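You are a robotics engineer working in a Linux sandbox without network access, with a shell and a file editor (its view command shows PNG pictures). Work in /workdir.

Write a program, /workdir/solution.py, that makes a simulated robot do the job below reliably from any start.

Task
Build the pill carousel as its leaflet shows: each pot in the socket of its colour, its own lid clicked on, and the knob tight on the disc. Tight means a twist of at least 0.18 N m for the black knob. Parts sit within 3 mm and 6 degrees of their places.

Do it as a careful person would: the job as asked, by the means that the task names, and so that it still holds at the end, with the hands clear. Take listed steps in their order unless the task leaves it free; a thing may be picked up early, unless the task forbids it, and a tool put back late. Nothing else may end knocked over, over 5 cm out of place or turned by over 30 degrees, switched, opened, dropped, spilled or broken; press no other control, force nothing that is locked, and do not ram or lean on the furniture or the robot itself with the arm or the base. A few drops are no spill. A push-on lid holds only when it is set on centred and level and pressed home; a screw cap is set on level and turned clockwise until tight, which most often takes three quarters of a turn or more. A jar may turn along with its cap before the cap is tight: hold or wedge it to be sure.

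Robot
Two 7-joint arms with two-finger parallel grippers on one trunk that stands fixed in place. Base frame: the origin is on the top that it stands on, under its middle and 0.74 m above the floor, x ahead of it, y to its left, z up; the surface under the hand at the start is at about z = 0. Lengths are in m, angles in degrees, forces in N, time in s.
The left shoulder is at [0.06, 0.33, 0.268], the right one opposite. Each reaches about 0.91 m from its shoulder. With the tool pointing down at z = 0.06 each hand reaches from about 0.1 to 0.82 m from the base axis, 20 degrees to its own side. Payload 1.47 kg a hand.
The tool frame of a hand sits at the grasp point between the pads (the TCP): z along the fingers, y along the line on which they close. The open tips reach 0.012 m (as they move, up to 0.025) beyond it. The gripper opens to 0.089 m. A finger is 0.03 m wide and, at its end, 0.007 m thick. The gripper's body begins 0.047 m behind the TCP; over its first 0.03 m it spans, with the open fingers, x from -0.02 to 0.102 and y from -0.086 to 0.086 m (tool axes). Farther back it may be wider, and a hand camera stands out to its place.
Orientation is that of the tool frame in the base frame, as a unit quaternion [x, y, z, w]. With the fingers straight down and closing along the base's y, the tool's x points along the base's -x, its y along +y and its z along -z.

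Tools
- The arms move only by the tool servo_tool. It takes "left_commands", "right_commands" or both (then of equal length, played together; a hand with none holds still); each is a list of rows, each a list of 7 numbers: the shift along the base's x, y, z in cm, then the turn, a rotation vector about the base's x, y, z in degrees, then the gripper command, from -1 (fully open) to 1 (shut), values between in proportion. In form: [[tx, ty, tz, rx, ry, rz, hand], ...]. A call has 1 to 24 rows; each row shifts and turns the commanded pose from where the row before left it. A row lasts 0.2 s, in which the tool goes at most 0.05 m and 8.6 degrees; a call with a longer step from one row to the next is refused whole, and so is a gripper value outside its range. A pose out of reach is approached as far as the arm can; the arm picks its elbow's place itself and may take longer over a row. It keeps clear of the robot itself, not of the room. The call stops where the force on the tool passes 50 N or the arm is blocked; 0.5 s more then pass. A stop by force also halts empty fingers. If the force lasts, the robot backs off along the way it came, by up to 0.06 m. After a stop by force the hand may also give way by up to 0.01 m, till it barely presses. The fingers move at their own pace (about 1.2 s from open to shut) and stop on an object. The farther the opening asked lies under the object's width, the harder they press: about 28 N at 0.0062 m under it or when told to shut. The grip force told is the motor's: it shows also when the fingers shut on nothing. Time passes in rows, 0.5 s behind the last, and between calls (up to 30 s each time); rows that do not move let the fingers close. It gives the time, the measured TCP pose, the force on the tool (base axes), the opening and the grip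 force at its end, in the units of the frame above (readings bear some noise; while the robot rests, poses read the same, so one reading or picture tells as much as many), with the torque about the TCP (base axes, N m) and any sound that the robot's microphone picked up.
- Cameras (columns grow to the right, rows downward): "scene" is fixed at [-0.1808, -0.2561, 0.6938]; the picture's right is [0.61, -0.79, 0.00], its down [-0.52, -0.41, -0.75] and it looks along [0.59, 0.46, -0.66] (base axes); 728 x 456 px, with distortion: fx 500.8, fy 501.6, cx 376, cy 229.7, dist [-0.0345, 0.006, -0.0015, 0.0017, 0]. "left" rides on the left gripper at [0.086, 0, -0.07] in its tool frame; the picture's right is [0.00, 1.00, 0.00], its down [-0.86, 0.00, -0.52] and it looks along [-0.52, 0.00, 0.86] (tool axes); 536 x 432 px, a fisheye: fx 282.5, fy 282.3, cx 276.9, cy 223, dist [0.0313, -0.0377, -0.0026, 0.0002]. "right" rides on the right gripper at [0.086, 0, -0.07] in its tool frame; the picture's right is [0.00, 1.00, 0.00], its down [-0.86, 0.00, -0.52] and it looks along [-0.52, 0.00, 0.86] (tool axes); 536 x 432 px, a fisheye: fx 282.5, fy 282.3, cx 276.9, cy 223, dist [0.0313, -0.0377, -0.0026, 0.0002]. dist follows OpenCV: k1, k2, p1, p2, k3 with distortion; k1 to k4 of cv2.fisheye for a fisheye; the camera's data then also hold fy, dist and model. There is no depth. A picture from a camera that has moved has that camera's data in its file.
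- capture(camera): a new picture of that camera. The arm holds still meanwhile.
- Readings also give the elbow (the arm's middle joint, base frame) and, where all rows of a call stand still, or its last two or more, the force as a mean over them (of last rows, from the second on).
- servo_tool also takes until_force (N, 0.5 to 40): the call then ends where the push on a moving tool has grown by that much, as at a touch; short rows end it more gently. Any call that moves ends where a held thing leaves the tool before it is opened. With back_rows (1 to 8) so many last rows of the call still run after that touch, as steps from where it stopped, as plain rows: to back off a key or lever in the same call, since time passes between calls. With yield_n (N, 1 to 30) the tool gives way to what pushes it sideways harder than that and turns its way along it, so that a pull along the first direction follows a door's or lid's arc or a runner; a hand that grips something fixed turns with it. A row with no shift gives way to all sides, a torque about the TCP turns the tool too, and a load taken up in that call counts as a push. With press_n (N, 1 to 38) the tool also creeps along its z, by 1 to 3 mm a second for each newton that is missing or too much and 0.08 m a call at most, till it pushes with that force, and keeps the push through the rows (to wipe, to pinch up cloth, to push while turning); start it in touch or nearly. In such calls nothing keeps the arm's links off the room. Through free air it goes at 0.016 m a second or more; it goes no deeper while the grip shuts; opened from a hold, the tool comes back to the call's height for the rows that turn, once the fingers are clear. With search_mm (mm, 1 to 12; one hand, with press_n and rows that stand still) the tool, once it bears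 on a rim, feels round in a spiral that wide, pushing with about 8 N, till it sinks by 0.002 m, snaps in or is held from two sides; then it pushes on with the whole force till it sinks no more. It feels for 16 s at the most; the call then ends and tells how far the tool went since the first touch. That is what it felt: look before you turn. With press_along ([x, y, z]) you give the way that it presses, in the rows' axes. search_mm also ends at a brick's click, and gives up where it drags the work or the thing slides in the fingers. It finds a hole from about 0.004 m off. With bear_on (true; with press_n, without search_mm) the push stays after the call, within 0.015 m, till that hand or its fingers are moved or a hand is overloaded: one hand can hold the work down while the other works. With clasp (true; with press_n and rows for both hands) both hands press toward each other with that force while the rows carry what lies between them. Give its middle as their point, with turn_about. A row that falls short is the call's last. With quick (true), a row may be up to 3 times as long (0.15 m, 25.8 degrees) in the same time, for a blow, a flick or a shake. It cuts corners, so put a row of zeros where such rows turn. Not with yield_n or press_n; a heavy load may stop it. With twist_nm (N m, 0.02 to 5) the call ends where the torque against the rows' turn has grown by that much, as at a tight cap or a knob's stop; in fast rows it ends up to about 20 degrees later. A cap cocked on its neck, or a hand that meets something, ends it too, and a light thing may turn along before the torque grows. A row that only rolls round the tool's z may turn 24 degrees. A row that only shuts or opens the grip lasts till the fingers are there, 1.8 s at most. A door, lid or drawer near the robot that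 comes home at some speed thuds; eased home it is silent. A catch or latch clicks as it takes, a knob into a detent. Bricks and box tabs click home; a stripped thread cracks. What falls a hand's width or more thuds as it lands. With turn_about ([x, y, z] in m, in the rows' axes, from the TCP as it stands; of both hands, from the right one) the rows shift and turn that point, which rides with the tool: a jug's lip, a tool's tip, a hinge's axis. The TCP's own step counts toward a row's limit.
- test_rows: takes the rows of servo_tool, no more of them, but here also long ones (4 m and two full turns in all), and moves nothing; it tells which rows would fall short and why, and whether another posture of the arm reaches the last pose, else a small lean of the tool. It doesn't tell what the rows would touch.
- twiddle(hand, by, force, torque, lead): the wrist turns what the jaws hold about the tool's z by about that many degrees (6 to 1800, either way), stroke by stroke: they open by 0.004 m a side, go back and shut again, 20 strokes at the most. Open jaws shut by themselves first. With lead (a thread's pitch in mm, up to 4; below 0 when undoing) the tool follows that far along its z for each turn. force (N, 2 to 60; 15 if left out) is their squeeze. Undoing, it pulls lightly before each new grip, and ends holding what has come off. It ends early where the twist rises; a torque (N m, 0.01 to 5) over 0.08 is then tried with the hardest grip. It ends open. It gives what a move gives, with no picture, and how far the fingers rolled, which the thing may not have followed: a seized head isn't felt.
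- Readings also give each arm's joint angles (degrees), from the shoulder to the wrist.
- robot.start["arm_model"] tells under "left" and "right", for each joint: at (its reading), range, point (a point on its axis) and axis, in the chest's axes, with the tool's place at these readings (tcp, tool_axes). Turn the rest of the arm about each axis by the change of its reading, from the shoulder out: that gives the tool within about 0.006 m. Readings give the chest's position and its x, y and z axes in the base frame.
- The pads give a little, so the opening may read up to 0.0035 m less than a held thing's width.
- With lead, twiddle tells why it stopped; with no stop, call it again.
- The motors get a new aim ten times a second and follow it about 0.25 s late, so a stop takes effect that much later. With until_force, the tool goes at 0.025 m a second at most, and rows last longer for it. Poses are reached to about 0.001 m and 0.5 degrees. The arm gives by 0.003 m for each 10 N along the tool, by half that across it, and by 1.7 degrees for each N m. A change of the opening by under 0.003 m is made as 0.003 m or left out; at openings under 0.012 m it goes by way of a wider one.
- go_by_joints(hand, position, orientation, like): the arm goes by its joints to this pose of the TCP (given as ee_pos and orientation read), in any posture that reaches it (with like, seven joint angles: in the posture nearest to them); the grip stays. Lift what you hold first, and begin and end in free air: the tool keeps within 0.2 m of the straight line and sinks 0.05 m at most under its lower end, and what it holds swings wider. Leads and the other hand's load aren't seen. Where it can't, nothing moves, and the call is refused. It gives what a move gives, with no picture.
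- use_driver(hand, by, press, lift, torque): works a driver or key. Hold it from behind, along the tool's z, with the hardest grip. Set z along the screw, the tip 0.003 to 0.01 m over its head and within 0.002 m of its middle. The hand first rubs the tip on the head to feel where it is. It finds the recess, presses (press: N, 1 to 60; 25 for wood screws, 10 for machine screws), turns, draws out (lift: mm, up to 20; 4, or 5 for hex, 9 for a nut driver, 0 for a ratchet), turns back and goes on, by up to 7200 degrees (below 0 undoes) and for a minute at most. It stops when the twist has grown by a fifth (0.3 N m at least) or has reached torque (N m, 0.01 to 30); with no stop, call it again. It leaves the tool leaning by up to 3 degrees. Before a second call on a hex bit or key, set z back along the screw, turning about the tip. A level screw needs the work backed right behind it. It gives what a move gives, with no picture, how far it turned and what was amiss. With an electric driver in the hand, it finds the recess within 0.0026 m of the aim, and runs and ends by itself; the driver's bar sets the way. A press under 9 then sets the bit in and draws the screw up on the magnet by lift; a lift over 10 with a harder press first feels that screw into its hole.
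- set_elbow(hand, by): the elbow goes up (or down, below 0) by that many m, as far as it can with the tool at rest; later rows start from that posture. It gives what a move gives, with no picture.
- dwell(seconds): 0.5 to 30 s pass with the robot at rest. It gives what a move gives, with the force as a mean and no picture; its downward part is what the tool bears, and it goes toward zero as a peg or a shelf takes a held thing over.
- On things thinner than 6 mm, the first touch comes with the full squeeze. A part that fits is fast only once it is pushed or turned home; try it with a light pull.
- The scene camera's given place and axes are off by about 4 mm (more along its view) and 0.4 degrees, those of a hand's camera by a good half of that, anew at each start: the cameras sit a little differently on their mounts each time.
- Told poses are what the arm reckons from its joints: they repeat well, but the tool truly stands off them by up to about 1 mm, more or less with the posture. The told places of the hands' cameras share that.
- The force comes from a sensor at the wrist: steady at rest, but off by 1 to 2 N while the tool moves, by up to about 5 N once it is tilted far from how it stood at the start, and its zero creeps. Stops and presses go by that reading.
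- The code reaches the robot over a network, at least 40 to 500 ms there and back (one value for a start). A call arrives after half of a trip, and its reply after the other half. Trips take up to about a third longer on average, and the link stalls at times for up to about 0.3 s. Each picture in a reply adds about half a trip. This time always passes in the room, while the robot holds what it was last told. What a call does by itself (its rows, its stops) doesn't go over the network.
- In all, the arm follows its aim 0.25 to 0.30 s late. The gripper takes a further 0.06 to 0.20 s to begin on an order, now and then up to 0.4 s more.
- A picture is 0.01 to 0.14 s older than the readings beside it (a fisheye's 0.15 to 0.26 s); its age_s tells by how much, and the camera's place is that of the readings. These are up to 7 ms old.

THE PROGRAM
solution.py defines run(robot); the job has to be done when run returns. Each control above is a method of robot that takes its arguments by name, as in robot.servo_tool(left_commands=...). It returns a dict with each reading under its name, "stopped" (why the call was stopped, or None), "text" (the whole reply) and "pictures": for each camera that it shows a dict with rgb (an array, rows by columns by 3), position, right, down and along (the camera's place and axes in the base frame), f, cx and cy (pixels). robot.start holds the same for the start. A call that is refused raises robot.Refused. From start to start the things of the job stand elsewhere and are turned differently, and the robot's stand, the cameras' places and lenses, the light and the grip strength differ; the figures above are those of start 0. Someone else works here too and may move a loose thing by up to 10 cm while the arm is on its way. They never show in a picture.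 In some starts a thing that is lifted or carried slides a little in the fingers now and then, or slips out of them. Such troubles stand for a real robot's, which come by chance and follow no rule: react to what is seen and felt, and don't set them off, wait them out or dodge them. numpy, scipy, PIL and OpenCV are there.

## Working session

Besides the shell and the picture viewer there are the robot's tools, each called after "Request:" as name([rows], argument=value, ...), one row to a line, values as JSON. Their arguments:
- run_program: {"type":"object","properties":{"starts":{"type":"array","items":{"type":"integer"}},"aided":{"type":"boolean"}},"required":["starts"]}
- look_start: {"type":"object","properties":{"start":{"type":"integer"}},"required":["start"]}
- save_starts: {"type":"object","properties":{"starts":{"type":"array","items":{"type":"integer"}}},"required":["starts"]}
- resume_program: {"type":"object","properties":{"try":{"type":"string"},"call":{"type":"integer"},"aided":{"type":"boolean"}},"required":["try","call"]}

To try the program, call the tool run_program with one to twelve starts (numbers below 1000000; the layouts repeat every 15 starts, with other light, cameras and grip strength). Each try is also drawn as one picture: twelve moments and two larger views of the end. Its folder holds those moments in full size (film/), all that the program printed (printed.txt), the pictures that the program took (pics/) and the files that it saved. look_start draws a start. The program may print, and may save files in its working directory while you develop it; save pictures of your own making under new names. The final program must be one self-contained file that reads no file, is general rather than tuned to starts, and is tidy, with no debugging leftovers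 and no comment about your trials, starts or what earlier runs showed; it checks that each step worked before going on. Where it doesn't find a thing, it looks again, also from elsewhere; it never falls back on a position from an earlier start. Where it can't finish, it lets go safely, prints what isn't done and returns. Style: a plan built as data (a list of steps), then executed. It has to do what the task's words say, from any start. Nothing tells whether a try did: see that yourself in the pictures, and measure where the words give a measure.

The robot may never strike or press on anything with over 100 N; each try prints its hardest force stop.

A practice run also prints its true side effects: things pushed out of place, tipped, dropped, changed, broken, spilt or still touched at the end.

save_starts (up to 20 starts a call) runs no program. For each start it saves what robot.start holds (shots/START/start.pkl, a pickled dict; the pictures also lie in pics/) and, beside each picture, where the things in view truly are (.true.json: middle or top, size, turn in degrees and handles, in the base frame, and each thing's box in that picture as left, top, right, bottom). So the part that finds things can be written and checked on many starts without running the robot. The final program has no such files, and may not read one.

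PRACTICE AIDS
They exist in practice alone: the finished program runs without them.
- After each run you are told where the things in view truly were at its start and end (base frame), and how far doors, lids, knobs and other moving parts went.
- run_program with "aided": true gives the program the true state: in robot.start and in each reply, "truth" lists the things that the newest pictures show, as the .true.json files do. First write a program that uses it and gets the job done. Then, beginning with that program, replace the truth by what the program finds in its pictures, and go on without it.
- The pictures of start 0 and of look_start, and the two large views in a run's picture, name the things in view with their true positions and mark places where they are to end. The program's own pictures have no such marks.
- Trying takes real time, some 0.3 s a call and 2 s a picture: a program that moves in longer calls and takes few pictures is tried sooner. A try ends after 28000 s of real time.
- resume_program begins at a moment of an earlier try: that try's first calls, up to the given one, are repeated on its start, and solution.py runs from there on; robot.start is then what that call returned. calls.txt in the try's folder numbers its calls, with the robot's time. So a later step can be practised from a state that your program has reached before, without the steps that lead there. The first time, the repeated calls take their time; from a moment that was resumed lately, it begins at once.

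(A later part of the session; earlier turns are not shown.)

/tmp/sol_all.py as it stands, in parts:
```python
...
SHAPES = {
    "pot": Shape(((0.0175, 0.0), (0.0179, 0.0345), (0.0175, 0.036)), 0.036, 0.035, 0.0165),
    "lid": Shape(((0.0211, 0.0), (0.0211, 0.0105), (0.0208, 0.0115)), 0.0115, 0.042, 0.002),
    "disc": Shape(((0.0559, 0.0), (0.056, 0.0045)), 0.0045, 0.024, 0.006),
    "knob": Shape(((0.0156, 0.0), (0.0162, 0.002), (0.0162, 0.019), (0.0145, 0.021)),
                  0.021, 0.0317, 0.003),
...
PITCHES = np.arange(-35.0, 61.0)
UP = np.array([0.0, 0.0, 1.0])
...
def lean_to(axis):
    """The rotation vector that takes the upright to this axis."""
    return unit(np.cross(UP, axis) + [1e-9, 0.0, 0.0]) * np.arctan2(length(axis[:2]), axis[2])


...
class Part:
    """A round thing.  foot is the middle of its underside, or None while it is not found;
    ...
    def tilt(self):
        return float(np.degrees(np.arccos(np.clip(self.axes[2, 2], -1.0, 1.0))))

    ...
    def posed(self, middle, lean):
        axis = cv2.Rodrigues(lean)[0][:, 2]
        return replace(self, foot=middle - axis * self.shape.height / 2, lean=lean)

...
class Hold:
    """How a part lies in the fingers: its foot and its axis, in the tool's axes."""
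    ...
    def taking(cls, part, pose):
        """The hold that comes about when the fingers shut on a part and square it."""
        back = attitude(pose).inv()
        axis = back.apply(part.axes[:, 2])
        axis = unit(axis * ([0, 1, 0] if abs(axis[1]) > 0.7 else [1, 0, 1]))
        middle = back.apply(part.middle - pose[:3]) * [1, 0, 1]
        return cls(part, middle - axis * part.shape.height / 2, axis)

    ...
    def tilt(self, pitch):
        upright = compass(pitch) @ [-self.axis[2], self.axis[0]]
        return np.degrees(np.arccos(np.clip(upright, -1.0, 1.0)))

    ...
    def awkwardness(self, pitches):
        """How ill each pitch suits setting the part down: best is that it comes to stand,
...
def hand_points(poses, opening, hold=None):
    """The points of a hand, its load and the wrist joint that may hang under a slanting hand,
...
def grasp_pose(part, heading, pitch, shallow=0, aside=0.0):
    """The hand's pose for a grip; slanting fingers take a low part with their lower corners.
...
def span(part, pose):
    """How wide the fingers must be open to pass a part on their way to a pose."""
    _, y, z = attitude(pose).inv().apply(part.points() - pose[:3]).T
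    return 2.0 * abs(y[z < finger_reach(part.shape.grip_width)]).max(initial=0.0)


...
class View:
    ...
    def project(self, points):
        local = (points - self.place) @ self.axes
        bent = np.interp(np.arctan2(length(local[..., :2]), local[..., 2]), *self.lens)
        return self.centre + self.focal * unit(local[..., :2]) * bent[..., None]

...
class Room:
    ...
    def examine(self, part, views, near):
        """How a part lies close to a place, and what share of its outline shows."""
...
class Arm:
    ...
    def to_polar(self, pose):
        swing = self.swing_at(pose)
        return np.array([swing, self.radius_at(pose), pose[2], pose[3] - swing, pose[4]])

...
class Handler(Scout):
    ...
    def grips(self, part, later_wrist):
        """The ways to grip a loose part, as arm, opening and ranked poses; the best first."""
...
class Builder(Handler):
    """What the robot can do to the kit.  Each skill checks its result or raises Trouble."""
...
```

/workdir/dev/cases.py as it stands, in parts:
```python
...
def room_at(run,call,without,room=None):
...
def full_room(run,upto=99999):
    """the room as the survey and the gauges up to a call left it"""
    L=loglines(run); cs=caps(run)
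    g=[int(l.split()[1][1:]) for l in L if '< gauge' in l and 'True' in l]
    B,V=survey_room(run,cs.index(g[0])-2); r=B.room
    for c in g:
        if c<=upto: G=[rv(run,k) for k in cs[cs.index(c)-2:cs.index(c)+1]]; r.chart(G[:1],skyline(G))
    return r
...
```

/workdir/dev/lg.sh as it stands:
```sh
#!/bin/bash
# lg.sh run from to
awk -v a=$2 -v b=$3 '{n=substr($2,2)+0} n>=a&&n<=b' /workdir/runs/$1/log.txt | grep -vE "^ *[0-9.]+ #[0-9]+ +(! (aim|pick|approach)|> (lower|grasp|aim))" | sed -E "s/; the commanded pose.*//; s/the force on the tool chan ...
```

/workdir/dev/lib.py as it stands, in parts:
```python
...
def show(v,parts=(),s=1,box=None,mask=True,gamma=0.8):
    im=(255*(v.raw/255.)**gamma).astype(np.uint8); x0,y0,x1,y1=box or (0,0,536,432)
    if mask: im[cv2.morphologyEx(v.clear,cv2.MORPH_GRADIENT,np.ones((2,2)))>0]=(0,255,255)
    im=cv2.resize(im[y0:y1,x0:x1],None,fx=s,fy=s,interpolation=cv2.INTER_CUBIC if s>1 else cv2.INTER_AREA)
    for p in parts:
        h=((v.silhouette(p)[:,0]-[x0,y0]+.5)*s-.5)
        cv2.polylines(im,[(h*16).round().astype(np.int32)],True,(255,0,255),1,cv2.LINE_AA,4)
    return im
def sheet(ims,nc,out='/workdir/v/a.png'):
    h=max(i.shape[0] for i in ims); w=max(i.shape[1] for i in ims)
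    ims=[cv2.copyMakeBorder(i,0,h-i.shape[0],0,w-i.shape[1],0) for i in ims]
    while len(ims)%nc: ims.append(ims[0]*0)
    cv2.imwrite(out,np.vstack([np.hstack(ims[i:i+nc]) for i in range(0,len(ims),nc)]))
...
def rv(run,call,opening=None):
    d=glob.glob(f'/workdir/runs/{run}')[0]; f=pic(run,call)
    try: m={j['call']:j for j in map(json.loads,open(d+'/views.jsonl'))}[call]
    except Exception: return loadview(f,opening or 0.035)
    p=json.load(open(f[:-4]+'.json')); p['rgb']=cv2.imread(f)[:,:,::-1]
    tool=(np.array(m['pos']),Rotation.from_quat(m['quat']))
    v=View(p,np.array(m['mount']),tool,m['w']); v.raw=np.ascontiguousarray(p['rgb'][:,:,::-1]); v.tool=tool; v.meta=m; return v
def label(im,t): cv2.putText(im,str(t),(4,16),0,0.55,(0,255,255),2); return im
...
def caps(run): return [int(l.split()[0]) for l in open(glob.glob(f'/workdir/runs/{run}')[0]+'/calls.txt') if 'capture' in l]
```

View /workdir/v/a.png

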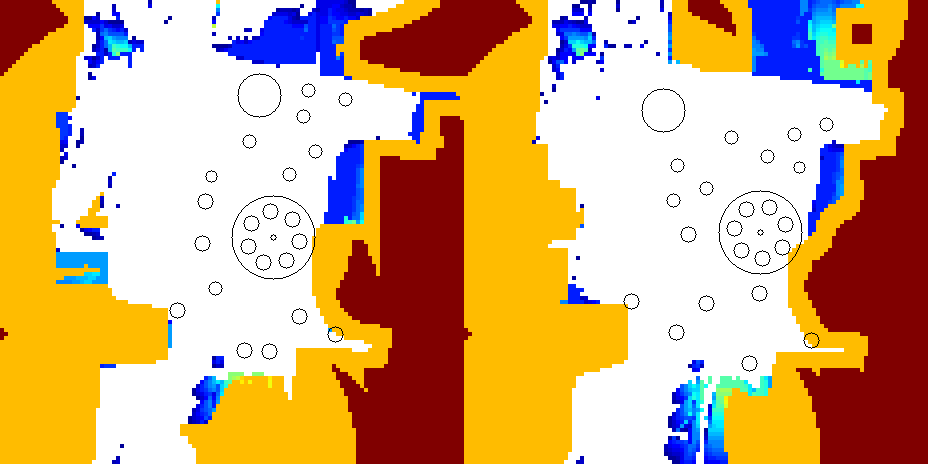

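```bash
cd /workdir/dev && ./lg.sh 026_start62 82 92 170 | grep -E "servo|grasp"; echo;  ./lg.sh 026_start72 173 181 170 | grep -E "servo|grasp"; ./lg.sh 026_start62 197 199 200 | grep -E "servo|appr";  ./lg.sh 026_start72 126 129 200 | grep -E "servo|appr"; ./gr.sh 026_start62 640 1010 | cut -c1-2500
```

```text
 112.0 #82 . servo 6 [0.2882,0.3086,0.15] F [-0.4,-0.2,0.1] Tz 0.01 w 0.0454 0.1 ez 0.496 
 113.8 #83 . servo 1 [0.2885,0.3084,0.1501] F [-0.3,-0.1,0.1] Tz 0.0 w 0.0889 0.0 ez 0.4961 
 117.0 #86 . servo 9 [0.2322,0.3323,0.1239] F [-0.4,-0.2,0.3] Tz 0.0 w 0.0338 0.1 ez 0.4278 
 121.1 #87 . servo 17 {uf: 6.0} [0.233,0.3324,0.0626] F [-0.4,-0.1,0.2] Tz 0.02 w 0.0338 0.1 ez 0.3181 
 122.6 #88 . servo 1 [0.2328,0.3326,0.0624] F [-0.6,-0.1,0.7] Tz 0.08 w 0.0176 20.7 ez 0.3181 
 122.6 #88 < grasp = True 
 125.1 #89 . servo 9 [0.2712,0.3112,0.0631] F [-0.7,0.0,-10.7] Tz 0.0 w 0.0176 20.4 ez 0.365 
 126.9 #90 . servo 1 [0.2716,0.311,0.0636] F [-0.3,0.0,0.3] Tz 0.01 w 0.0335 0.0 ez 0.365 
 128.6 #91 . servo 5 [0.271,0.311,0.127] F [-0.4,-0.1,-0.1] Tz 0.0 w 0.0335 0.1 ez 0.352 
 129.8 #92 . servo 2 [0.2712,0.3113,0.1229] F [-0.6,0.0,0.4] Tz 0.01 w 0.0335 0.1 ez 0.3519 

 256.8 #175 . servo 11 [0.2933,0.2705,0.1236] F [0.1,0.2,0.3] Tz 0.0 w 0.0343 0.0 ez 0.5239 
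 260.9 #176 . servo 17 {uf: 6.0} [0.2937,0.2702,0.0634] F [0.3,0.1,0.2] Tz 0.01 w 0.0343 0.1 ez 0.5519 
 262.4 #177 . servo 1 [0.2934,0.27,0.0632] F [-0.2,-1.8,0.3] Tz 0.15 w 0.0178 23.9 ez 0.5521 
 262.4 #177 < grasp = True 
 264.9 #178 . servo 9 [0.3243,0.2397,0.0635] F [0.1,-0.1,-10.8] Tz 0.0 w 0.0178 23.4 ez 0.5631 
 266.4 #179 . servo 1 [0.324,0.2399,0.0639] F [0.0,0.0,0.1] Tz 0.01 w 0.0336 0.0 ez 0.5629 
 268.2 #180 . servo 5 [0.3247,0.2397,0.127] F [-0.1,0.0,0.2] Tz 0.01 w 0.0336 0.1 ez 0.5479 
 269.3 #181 . servo 2 [0.3241,0.2398,0.123] F [0.0,0.0,0.5] Tz 0.0 w 0.0336 0.1 ez 0.5481 
 316.3 #197 . servo 5 [0.0151,0.4248,0.0777] F [-0.9,-0.8,-0.7] Tz 0.11 w 0.0356 27.6 ez 0.5391 
 317.5 #199 . servo 10 [0.0292,0.4257,0.0771] F [-0.9,-0.7,-0.3] Tz 0.09 w 0.0356 26.8 ez 0.5359 SHORT: row 1 (row 1: the arm would meet the robot's body; short by 0.014 m and 2.0 degrees)
 184.8 #127 . servo 15 {uf: 6.0} [0.1104,0.2437,0.0349] F [-0.1,0.2,0.2] Tz 0.0 w 0.0567 0.1 ez 0.5577 
 186.5 #128 . servo 1 [0.1106,0.2435,0.035] F [-0.2,0.2,0.7] Tz 0.01 w 0.036 22.5 ez 0.5569 
 187.6 #129 . servo 5 [0.1107,0.2434,0.0474] F [-0.2,0.2,0.1] Tz 0.0 w 0.036 22.1 ez 0.5521 SHORT: row 2 (row 2: the arm would meet the robot's body; short by 0.014 m and 0.0 degrees)
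#641 G z26 h110 p0 ok w41|#647 !FAKE the held thing left the tool')|S t177 a-148 361,376,018,180|#675 G z42 h-141 p0 ok w41|L p0 -0.3|S t0 a0 31,12,006,180|#705 G z26 h-100 p0 ok w41|L p-0 7.9|L p0 9.2|L p0 8.9|#733 !the orange lid does not go into its place')|L p0 0.9|S t180 a-90 31,12,006,180|#759 G z30 h5 p-30 ok w40|L p45 -1.2|S t180 a-90 317,128,006,180|#787 G z30 h-143 p-30 ok w42|L p45 -1.2|S t180 a-90 308,139,006,180|#816 G z30 h-53 p-30 ok w41|L p45 -1.4|S t90 a-101 315,135,021,90|#856 G z38 h-101 p-23 ok w42|L p44 -0.2|S t0 a0 31,123,006,0|#882 G z26 h50 p0 ok w42|L p-0 0.5|S none 317,292,048,39|S t37 a88 317,292,048,39|#929 !the teal lid is not in its place')|#935 G z74 h88 p15 ok w41|L p52 27.3|L p45 26.2|L p45 25.6|L p45 25.1|#959 !there is no place to set the teal lid down')|L p45 25.0|L p52 27.7|L p52 27.0|L p45 25.4|#983 !there is no place to set the teal lid down')|L p20 21.0|L p52 26.8|L p45 25.4|L p45 25.2|#1006 !there is no place to set the teal lid down')
```

```bash
cd /workdir/dev && grep -oE "^ *[0-9.]+ #[0-9]+|teal pot lid [^;]*" ../runs/026_start62/log.txt | grep -B1 "teal pot lid" | grep -v '^--' | paste - - | tail -5; ./lg.sh 026_start62 759 775 170 | grep -E "servo|grasp|appr"; ./lg.sh 026_start62 700 703 170 | grep -E "likely|study" | sort | uniq -c | sort -rn | head -8
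```

```text
1026.7 #655	teal pot lid [0.316, 0.291, 0.049] 36 
1156.3 #719	teal pot lid [0.317, 0.291, 0.049] 35 
1185.3 #727	teal pot lid [0.318, 0.29, 0.049] 34 
1229.8 #746	teal pot lid [0.316, 0.286, 0.049] 22 
1394.4 #834	teal pot lid [0.317, 0.292, 0.048] 39 
1254.9 #760 . servo 16 {uf: 6.0} [0.3118,0.1194,0.0315] F [-0.3,0.1,2.0] Tz 0.01 w 0.0641 0.0 ez 0.538 
1256.9 #761 . servo 1 [0.3119,0.1194,0.0315] F [-0.3,0.3,2.1] Tz 0.02 w 0.0403 16.6 ez 0.538 
1256.9 #761 < grasp = True 
1258.6 #762 . servo 5 [0.312,0.119,0.0732] F [-0.2,0.2,1.9] Tz 0.02 w 0.0403 16.6 ez 0.551 
1262.2 #764 . servo 13 [0.2901,0.1058,0.0826] F [-1.9,-1.6,-0.9] Tz 0.01 w 0.0403 16.3 ez 0.562 
1262.2 #764 < approach [ 0.2912 0.1068 0.0313 34.9697 45. ] [(0,24.1)] [-43.988 0.321 0.031 78.957 45. ] J[ 9 -2 60 152 -53 57 145]
1264.2 #765 . servo 6 [0.2899,0.1061,0.0768] F [-1.6,-1.4,-0.5] Tz 0.02 w 0.0403 16.6 ez 0.5611 
1268.5 #766 . servo 18 {uf: 4.0} [0.2912,0.1069,0.0301] F [-2.1,-1.3,0.5] Tz 0.04 w 0.0403 16.5 ez 0.5399 stopped in row 18 : TOUCH
1272.0 #767 . servo 14 {'press_n': 10.0,'press_along': [0.0,0.0,-1.0]} [0.2781,0.0957,0.0276] F [1.2,3.0,9.1] Tz -0.04 w 0.0403 16.4 ez 0.5341 
1273.5 #768 . servo 1 [0.2781,0.0956,0.0276] F [-1.5,-1.2,-0.5] Tz 0.02 w 0.0518 0.1 ez 0.5341 
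1275.2 #769 . servo 5 [0.2432,0.0719,0.0626] F [-1.6,-1.2,-0.5] Tz 0.0 w 0.0518 0.0 ez 0.548 
1276.3 #770 . servo 2 [0.2464,0.0733,0.0665] F [-1.5,-1.4,-0.6] Tz 0.03 w 0.0518 0.1 ez 0.55 
1279.5 #772 . servo 11 [0.297,0.1041,0.2702] F [-1.0,-0.5,0.0] Tz -0.02 w 0.0518 0.2 ez 0.5421 
1279.5 #772 < approach [ 0.2971 0.1047 0.27 46.4644 13. ] [(0,1.8)] [-43.536 0.327 0.27 90. 13. ] J[ 22 -32 25 137 0 72 90]
1281.2 #773 . servo 1 [0.2969,0.104,0.2701] F [-0.8,-0.5,0.0] Tz -0.01 w 0.0889 0.0 ez 0.5421 
      3 1105.5 #700 likely -0.13 tilt 90
      3 1105.5 #700 likely -0.11 tilt 90
      3 1105.5 #700 likely -0.10 tilt 90
      2 1105.5 #700 likely -0.52 tilt 180
      2 1105.5 #700 likely -0.14 tilt 90
      2 1105.5 #700 likely -0.08 tilt 90
      2 1105.5 #700 likely -0.00 tilt 0
      1 1105.5 #700 likely -0.53 tilt 174
```

```bash
cd /workdir/dev && grep -oE "^ *[0-9.]+ #[0-9]+|teal pot lid [^;]*" ../runs/026_start62/log.txt | grep -B1 "teal pot lid" | grep -v '^--' | paste - - | tail -7 | head -2; ./lg.sh 026_start62 622 655 160 | grep -E "servo|grasp|appr|capture|> move"; cat > a_tmp.py <<'E'
from cases import *
run='026_start62'
ims=[]
for call in (700,):
    cs=[c for c in caps(run) if c<=call][-3:]
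    V=[rv(run,c) for c in cs]
    room,part,t=room_at(run,call,'orange lid')
    place=np.array(t[0])
    seen,share=room.examine(part,V,place); print(call,cs,seen.middle,seen.tilt,share)
    up=seen.posed(seen.middle,lean_to(-UP))
    for v in V:
        x,y=v.project(place).astype(int)
        ims.append(show(v,[up.mouth],4,(x-40,y-40,x+40,y+40),False,0.8))
v=rv(run,655); x,y=v.project(np.array([0.29,0.32,0.04])).astype(int); ims.append(show(v,[],1.6,(x-100,y-100,x+100,y+100),False))
sheet(ims,4)
E
python3 a_tmp.py
```

```text
 818.4 #534	teal pot lid [0.317, 0.276, 0.045] 0 
 931.6 #596	teal pot lid [0.316, 0.292, 0.049] 37 
 979.8 #622 . servo 18 {uf: 4.0} [0.3157,0.1147,0.035] F [-0.1,0.2,1.1] Tz 0.01 w 0.0421 20.3 ez 0.547 stopped in row 18 : TOUCH
 981.1 #623 . servo 1 [0.3157,0.1146,0.035] F [0.0,0.1,1.1] Tz 0.01 w 0.0518 0.0 ez 0.547 
 982.8 #624 . servo 5 [0.3307,0.1026,0.0867] F [0.0,0.2,0.9] Tz 0.01 w 0.0518 0.0 ez 0.5542 
 985.8 #626 . servo 10 [0.2948,0.1329,0.2189] F [-0.6,-0.4,-0.3] Tz 0.02 w 0.0518 0.0 ez 0.527 
 985.8 #626 < approach [ 0.2947 0.1329 0.22 -40.0303 8. ] [(0,1.4)] [-40.03 0.306 0.22 -0. 8. ] J[ 34 -40 5 154 4 57 -3]
 987.3 #627 . servo 1 [0.2948,0.1332,0.2202] F [-0.6,-0.4,-0.4] Tz 0.02 w 0.0889 0.0 ez 0.527 
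 987.3 #628 . capture TRUTH orange pot lid [0.313,0.118,0.006] 0 
 992.0 #630 . servo 17 [0.3329,0.1248,0.1893] F [-0.5,-0.2,0.4] Tz 0.0 w 0.0889 0.0 ez 0.5571 
 992.0 #630 < approach [ 0.3325 0.1256 0.19 -156.8686 5. ] [(0,2.7)] [ -36.869 0.341 0.19 -120. 5. ] J[ 61 -23 -25 144 -6 60 -116]
 992.0 #631 . capture 
 996.5 #633 . servo 16 [0.2555,0.1723,0.1394] F [-0.4,-0.2,-0.1] Tz 0.0 w 0.0889 0.2 ez 0.527 
 996.5 #633 < approach [ 0.2554 0.1727 0.14 -53.8294 0. ] [(0,2.7)] [-38.829 0.251 0.14 -15. 0. ] J[ 37 -40 2 166 2 53 -16]
 996.5 #634 . capture 
1000.8 #636 . servo 15 [0.2572,0.1448,0.1391] F [-0.3,-0.5,0.1] Tz 0.0 w 0.0889 0.0 ez 0.53 
1000.8 #636 < approach [ 0.2572 0.1445 0.14 46.7501 0. ] [(0,2.8)] [-43.25 0.271 0.14 90. 0. ] J[ 18 -37 26 162 19 54 75]
1000.8 #637 . capture 
1005.9 #639 . servo 11 [0.3144,0.1175,0.0808] F [-0.3,-0.3,0.1] Tz 0.0 w 0.0641 0.0 ez 0.561 
1005.9 #639 < approach [ 0.3141 0.118 0.0262 110.1564 0. ] [(0,0.4)] [-39.844 0.331 0.026 150. 0. ] J[ -4 -14 46 155 19 36 136]
1005.9 #640 . capture 
1010.1 #642 . servo 15 {uf: 6.0} [0.3135,0.1174,0.0262] F [-0.2,0.0,0.1] Tz 0.0 w 0.0641 0.0 ez 0.561 
1012.1 #643 . servo 1 [0.3136,0.1176,0.0262] F [-0.3,-0.1,0.4] Tz 0.0 w 0.041 21.7 ez 0.5611 
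1012.1 #643 < grasp = True 
1013.8 #644 . servo 5 [0.3133,0.1175,0.0688] F [-0.3,-0.3,-0.1] Tz -0.01 w 0.041 22.2 ez 0.562 
1017.9 #647 . servo 11 [0.298,0.3836,0.0954] F [-0.3,-0.1,0.0] Tz 0.0 w 0.0335 0.0 ez 0.5341 
1018.9 #648 . servo 1 [0.298,0.3836,0.0954] F [-0.4,-0.2,-0.1] Tz 0.0 w 0.0335 0.1 ez 0.5341 
1020.2 #649 . servo 1 [0.298,0.3836,0.0954] F [-0.5,-0.3,-0.1] Tz 0.0 w 0.0497 0.0 ez 0.5341 
1021.9 #651 . servo 4 [0.2985,0.3834,0.1252] F [-0.4,0.0,-0.2] Tz 0.0 w 0.0497 0.2 ez 0.5199 
1025.0 #653 . servo 11 [0.3029,0.3642,0.2198] F [-0.4,0.1,0.3] Tz -0.01 w 0.0497 0.0 ez 0.5019 
1025.0 #653 < approach [ 0.3025 0.3641 0.22 97.9988 8. ] [(0,0.8)] [ 7.999 0.245 0.22 90. 8. ] J[-14 -48 11 156 0 71 91]
1026.7 #654 . servo 1 [0.3029,0.3643,0.2197] F [-0.2,0.1,0.1] Tz -0.01 w 0.0886 0.1 ez 0.5019 
1026.7 #655 . capture TRUTH teal pill pot [0.316,0.282,0.037] 36 ; orange pot lid [0.361,0.376,0.018] 180 ; teal pot lid [0.316,0.291,0.049] 36 
700 [694, 697, 700] [0.3105 0.1202 0.0076] 1.351112380715973 0.9608938547486033
```

View /workdir/v/a.png

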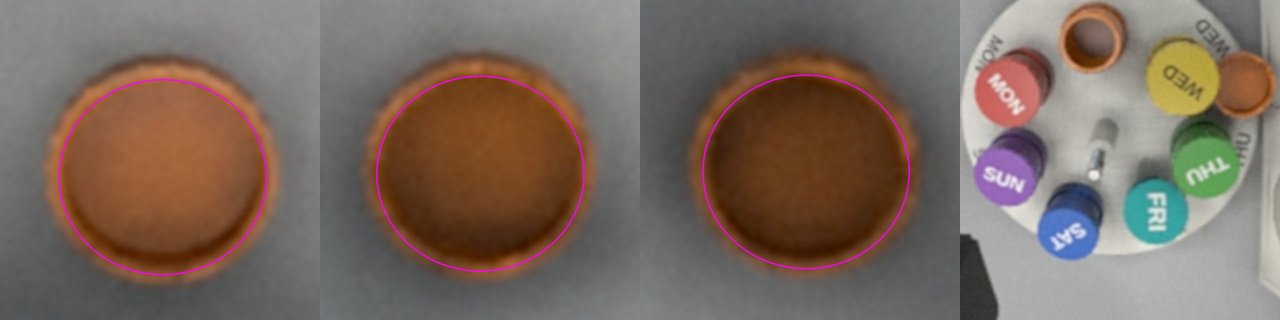

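```bash
cd /workdir/dev && ./gr.sh 026_start62 484 640; ./lg.sh 026_start62 543 575 200 | grep -E "servo|grasp|appr|capture|> move|study" | head -30; grep -E "capture.*orange pot lid" ../runs/026_start62/log.txt | sed -E 's/^ *[0-9.]+ (#[0-9]+).*orange pot lid ([^;]*).*/\1 \2/' | sed -n 8,16p | paste -sd' '
```

```text
#484 !the left arm did not arrive')|#489 G z26 h-71 p0 ok w42|#495 !FAKE the held thing left the tool')|S t35 a118 259,353,028,146|#514 G z51 h130 p60 ok w40|#526 !FAKE the held thing left the tool')|S t180 a-90 312,161,006,180|#547 G z30 h-4 p-30 ok w42|L p60 -0.7|S t180 a-90 317,117,006,180|#581 G z30 h-160 p-30 ok w42|L p45 -2.1|S t89 a-102 316,135,021,90|#615 G z38 h85 p45 ok w42|L p-20 1.4|S t0 a0 313,118,006,0
 828.9 #543 . capture 
 828.9 #543 < study orange lid@None,[0.3122 0.1601 0.0057] = True middle [0.3125 0.1609 0.0057] tilt 180 az -90 TRUE ([0.312,0.161,0.006],180,'')
 837.9 #545 . servo 18 [0.3439,0.1583,0.0775] F [0.1,0.5,1.7] Tz 0.04 w 0.0641 0.0 ez 0.546 
 837.9 #545 < approach [ 0.316 0.1606 0.0304 -3.8105 -30. ] [(0,19.5)] [-33.491 0.307 0.03 29.68 -30. ] J[ 46 11 -22 131 15 69 10]
 837.9 #546 . capture 
 842.1 #548 . servo 15 {uf: 6.0} [0.3146,0.1597,0.0309] F [-0.1,0.5,1.9] Tz 0.03 w 0.0641 0.2 ez 0.541 
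 844.1 #549 . servo 1 [0.3146,0.1598,0.0309] F [0.1,0.4,2.1] Tz 0.02 w 0.0421 24.3 ez 0.541 
 844.1 #549 < grasp = True 
 845.8 #550 . servo 5 [0.3145,0.1602,0.0733] F [0.2,0.5,1.7] Tz 0.03 w 0.0421 24.0 ez 0.5528 
 849.6 #552 . servo 14 [0.2849,0.1174,0.0756] F [-1.9,-2.1,-1.6] Tz 0.24 w 0.0421 25.0 ez 0.528 
 849.6 #552 < approach [ 0.2854 0.1179 0.0259 4.9697 60. ] [(0,22.9)] [-43.263 0.31 0.026 48.233 60. ] J[ -2 -29 82 168 -74 33 155]
 851.6 #553 . servo 6 [0.285,0.1176,0.0713] F [-1.9,-2.2,-1.4] Tz 0.26 w 0.0421 24.6 ez 0.528 
 855.7 #554 . servo 18 {uf: 4.0} [0.285,0.1167,0.0252] F [-2.2,-2.5,-0.6] Tz 0.29 w 0.0421 25.1 ez 0.4899 stopped in row 17 : TOUCH
 859.4 #555 . servo 15 {'press_n': 10.0,'press_along': [0.0,0.0,-1.0]} [0.2692,0.1166,0.025] F [3.6,-2.0,7.8] Tz 0.27 w 0.0421 23.9 ez 0.496 
 861.1 #556 . servo 1 [0.2691,0.1167,0.025] F [-2.0,-1.9,-1.3] Tz 0.22 w 0.0518 0.1 ez 0.496 
 862.9 #557 . servo 5 [0.2184,0.1114,0.0479] F [-1.6,-2.0,-1.2] Tz 0.23 w 0.0518 0.0 ez 0.5391 
 864.0 #558 . servo 2 [0.2212,0.1117,0.0528] F [-2.1,-2.2,-1.3] Tz 0.26 w 0.0518 0.0 ez 0.542 
 865.8 #560 . servo 4 [0.2213,0.1118,0.0528] F [-2.0,-2.1,-1.3] Tz 0.24 w 0.0518 0.1 ez 0.542 
 867.5 #561 . servo 5 {uf: 7.0} [0.2209,0.1113,0.0619] F [-1.7,-2.0,-1.4] Tz 0.24 w 0.0518 0.1 ez 0.552 
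 873.1 #562 . servo 24 [0.0932,0.7508,0.1472] F [0.0,0.3,0.0] Tz 0.0 w 0.0518 0.1 ez 0.5631 
 874.4 #563 . servo 3 [0.0598,0.7694,0.1506] F [-0.4,-0.4,0.0] Tz 0.0 w 0.0518 0.1 ez 0.5609 
 880.8 #566 . servo 21 [0.2906,0.1132,0.2199] F [-0.5,-0.2,-0.4] Tz 0.0 w 0.0518 0.0 ez 0.529 
 880.8 #566 < approach [ 0.2912 0.1132 0.22 16.8373 8. ] [(0,0.4)] [-43.163 0.317 0.22 60. 8. ] J[ 17 -38 28 149 11 61 52]
 882.3 #567 . servo 1 [0.2906,0.1134,0.2198] F [-0.4,-0.4,-0.5] Tz 0.0 w 0.0889 0.1 ez 0.529 
 882.3 #568 . capture TRUTH orange pot lid [0.317,0.117,0.006] 180 
 885.0 #570 . servo 7 [0.303,0.1019,0.1398] F [-0.4,0.0,-0.2] Tz 0.0 w 0.0889 0.2 ez 0.5549 
 885.0 #570 < approach [ 0.3032 0.1013 0.14 46.7631 0. ] [(0,0.7)] [-43.237 0.334 0.14 90. 0. ] J[ 9 -23 34 151 17 49 76]
 885.0 #571 . capture 
 888.6 #573 . servo 12 [0.2974,0.126,0.1395] F [-0.3,-0.2,-0.3] Tz 0.0 w 0.0889 0.1 ez 0.554 
 888.6 #573 < approach [ 0.2979 0.1251 0.14 -25.747 0. ] [(0,1.1)] [-40.747 0.314 0.14 15. 0. ] J[ 22 -25 19 156 10 48 6]
#711 [0.238, 0.393, 0.075] 180  #719 [0.289, 0.389, 0.075] 180  #727 [0.238, 0.386, 0.074] 179  #746 [0.31, 0.12, 0.006] 180  #774 [0.317, 0.128, 0.006] 180  #803 [0.308, 0.139, 0.006] 180  #834 [0.315, 0.135, 0.021] 90  #869 [0.31, 0.123, 0.006] 0  #888 [0.289, 0.388, 0.075] 0 
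```

```bash
cd /workdir/dev && cat > a_tmp.py <<'E'
from cases import *
run='026_start62'
ims=[]
p=Part('lid','teal',np.array([0.317,0.276,0.0403]))
for c in [c for c in caps(run) if 533<c<=596]:
    v=rv(run,c); x,y=v.project(p.middle).astype(int)
    if 0<x<536 and 0<y<432:
        x=np.clip(x,60,476); y=np.clip(y,60,372); ims.append(label(show(v,[p],1.5,(x-60,y-60,x+60,y+60),False),c))
sheet(ims,6)
E
python3 a_tmp.py; ./lg.sh 026_start62 578 595 200 | grep -E "servo|appr"
```

```text
 900.2 #579 . servo 7 [0.2872,0.1067,0.0772] F [-1.0,-0.8,-1.0] Tz 0.03 w 0.0641 0.0 ez 0.563 
 900.2 #579 < approach [ 0.3141 0.116 0.0304 -159.5937 -30. ] [(0,20.7)] [ -40.106 0.332 0.03 -119.488 -30. ] J[ 31 -15 27 163 -46 32 -62]
 904.4 #582 . servo 15 {uf: 6.0} [0.3161,0.117,0.0315] F [-1.2,-1.0,-0.9] Tz 0.03 w 0.0641 0.0 ez 0.561 
 906.5 #583 . servo 1 [0.3161,0.1169,0.0316] F [-1.0,-1.1,-0.8] Tz 0.04 w 0.0418 22.8 ez 0.561 
 908.2 #584 . servo 5 [0.3159,0.1165,0.0731] F [-1.0,-0.9,-1.2] Tz 0.04 w 0.0418 22.3 ez 0.5652 
 912.2 #586 . servo 15 [0.3153,0.1427,0.0826] F [-0.4,-0.4,0.7] Tz 0.04 w 0.0418 22.2 ez 0.5652 
 912.2 #586 < approach [ 0.314 0.1426 0.0313 -100.0303 45. ] [(0,24.1)] [-36.419 0.316 0.031 -63.611 45. ] J[ 0 -9 12 160 68 52 -144]
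 914.1 #587 . servo 6 [0.3152,0.1427,0.0772] F [-0.4,-0.6,0.7] Tz 0.04 w 0.0418 21.8 ez 0.5649 
 918.6 #588 . servo 19 {uf: 4.0} [0.3134,0.1429,0.0292] F [-0.2,-0.1,1.1] Tz 0.05 w 0.0418 21.9 ez 0.556 stopped in row 19 : TOUCH
 922.1 #589 . servo 14 {'press_n': 10.0,'press_along': [0.0,0.0,-1.0]} [0.3186,0.1601,0.028] F [-1.4,-7.8,8.4] Tz 0.08 w 0.0418 21.2 ez 0.5558 
 924.3 #590 . servo 1 [0.3185,0.1595,0.0281] F [-0.5,-1.0,1.2] Tz 0.05 w 0.0515 0.0 ez 0.5569 
 926.0 #591 . servo 5 [0.3247,0.2006,0.0644] F [-0.6,-0.4,0.6] Tz 0.07 w 0.0515 0.0 ez 0.5639 
 927.1 #592 . servo 2 [0.3257,0.1975,0.0681] F [-0.5,-0.2,0.6] Tz 0.05 w 0.0515 0.1 ez 0.5641 
 930.1 #594 . servo 10 [0.3188,0.1368,0.2206] F [-0.4,0.1,-0.1] Tz 0.01 w 0.0515 0.2 ez 0.5329 
 930.1 #594 < approach [ 0.3185 0.1381 0.22 -111.5896 8. ] [(0,0.4)] [-36.59 0.322 0.22 -75. 8. ] J[ -4 -35 31 145 27 68 -100]
 931.6 #595 . servo 1 [0.3188,0.1368,0.2206] F [-0.5,0.2,0.1] Tz 0.01 w 0.0889 0.1 ez 0.5329 
```

View /workdir/v/a.png

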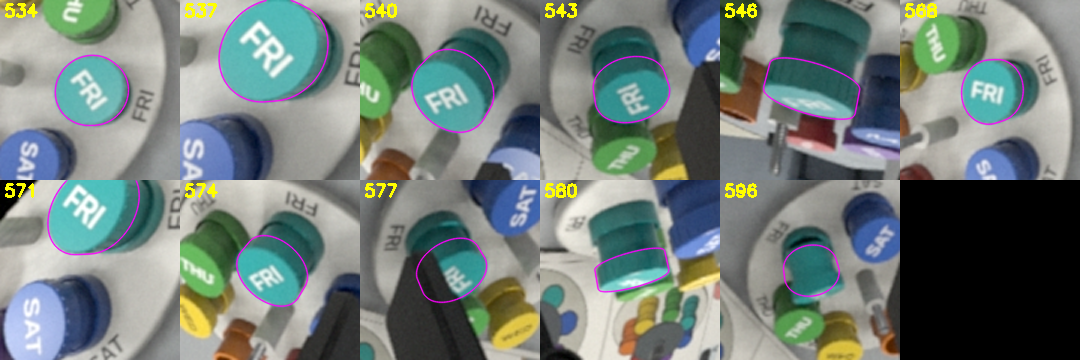

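```bash
cd /workdir/dev && cat >> cases.py <<'E'
def fake_builder(room):
    st={'left_ee_pos':[0.3,0.3,0.14],'left_orientation':[0,1,0,0],'left_joint angles':[0]*7,'left_gripper_width':0.089,'right_ee_pos':[0.34,-0.4,0.33],'right_orientation':[0,1,0,0],'right_joint angles':[0]*7,'right_gripper_width':0.089}
    B=Builder(types.SimpleNamespace(start=st)); B.room=room; return B
E
cat > a_tmp.py <<'E'
from cases import *
run='026_start62'
r=full_room(run,543); r,part,t=room_at(run,543,'orange lid',r); B=fake_builder(r)
for kind in ('lid','knob','pot'):
  part=replace(part,kind=kind,foot=np.array([0.312,0.121,SHAPES[kind].height]),lean=lean_to(-UP))
  for p in (-30,30,45,60):
    pose=grasp_pose(part,0,p); h=Hold.taking(part,pose); a=h.awkwardness(PITCHES); q=PITCHES[a.argmin()]
    print(kind,p,pose[:3],'span',span(part,pose).round(3),'awk',a.min().round(1),q,'tilt',h.tilt(q).round(),'low',hand_points(pose,0.064)[:,2].min().round(4))
part=replace(part,kind='lid',foot=np.array([0.312,0.121,0.0115]))
for arm,op,ranked in B.grips(part,0.)[:1]:
    for p in (-30,45,60): print([(round(c,1),arm.to_polar(q[-1])[3:].round().tolist()) for c,q in ranked if q[-1][4]==p][:4])
E
python3 a_tmp.py | sed 's/np.float64//g'; for r in ../runs/02[2-6]_*; do ./gr.sh $(basename $r) | tr '|' '\n' | grep -A3 -E "^S t1(7[0-9]|80) " | grep -v '^--' | paste -sd' ' | grep -oE "S t1[78][0-9] a[-0-9]+ [-0-9,]* ?#[0-9]+ G z[0-9]+ h[-0-9]+ p[-0-9]+ ok w[0-9]+ L p[-0-9]+ [-0-9.]+ S t[0-9]+" | sed -E 's/S t[0-9]+ a[-0-9]+ [-0-9,]* ?#[0-9]+ G z[0-9]+ h[-0-9]+ //; s/ ok//' | paste -sd'|'; done | grep .
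```

```text
lid -30 [0.3154 0.121  0.0304] span 0.042 awk 14.7 60.0 tilt 90.0 low 0.0047
lid 30 [0.3086 0.121  0.0304] span 0.042 awk 25.7 -35.0 tilt 115.0 low 0.0047
lid 45 [0.303  0.121  0.0297] span 0.042 awk 18.2 -35.0 tilt 100.0 low 0.0039
lid 60 [0.2971 0.121  0.0271] span 0.042 awk 11.1 -34.0 tilt 86.0 low 0.003
knob -30 [0.3193 0.121  0.0322] span 0.032 awk 15.4 60.0 tilt 90.0 low 0.0065
knob 30 [0.3047 0.121  0.0322] span 0.032 awk 25.7 -35.0 tilt 115.0 low 0.0065
knob 45 [0.3004 0.121  0.0313] span 0.032 awk 18.2 -35.0 tilt 100.0 low 0.0056
knob 60 [0.2952 0.121  0.0285] span 0.032 awk 11.1 -34.0 tilt 86.0 low 0.0044
pot -30 [0.3244 0.121  0.035 ] span 0.035 awk 14.0 60.0 tilt 90.0 low 0.0093
pot 30 [0.2996 0.121  0.035 ] span 0.035 awk 25.7 -35.0 tilt 115.0 low 0.0093
pot 45 [0.2975 0.121  0.0342] span 0.035 awk 18.2 -35.0 tilt 100.0 low 0.0084
pot 60 [0.2937 0.121  0.0314] span 0.035 awk 11.1 -34.0 tilt 86.0 low 0.0073
[((19.6), [45.0, -30.0]), ((19.7), [-119.0, -30.0]), ((20.3), [-104.0, -30.0]), ((20.9), [-135.0, -30.0])]
[((23.3), [77.0, 45.0]), ((23.4), [92.0, 45.0]), ((23.6), [107.0, 45.0]), ((23.7), [121.0, 45.0])]
[((21.9), [47.0, 60.0]), ((23.3), [93.0, 60.0]), ((25.9), [-47.0, 60.0]), ((39.9), [107.0, 60.0])]
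p-30 w41 L p58 -0.4 S t180
p-30 w36 L p60 -0.9 S t89|p-30 w36 L p60 -1.2 S t89|p-30 w35 L p45 -2.3 S t91
p60 w41 L p-34 0.5 S t90
p60 w41 L p-34 1.4 S t1|p60 w41 L p-34 -0.2 S t90
p60 w41 L p-34 -0.2 S t90|p60 w41 L p-34 -0.1 S t90|p-30 w42 L p60 -0.8 S t180|p60 w42 L p-34 0.6 S t180|p60 w41 L p-34 -0.1 S t180
p60 w41 L p-34 -1.1 S t0
p-30 w42 L p60 -0.7 S t180|p0 w41 L p0 -0.3 S t0|p-30 w40 L p45 -1.2 S t180|p-30 w41 L p45 -1.4 S t90
p60 w31 L p-34 -0.4 S t90|p60 w31 L p-34 0.6 S t90
p60 w41 L p-34 0.4 S t0
p60 w41 L p-34 0.4 S t0
```

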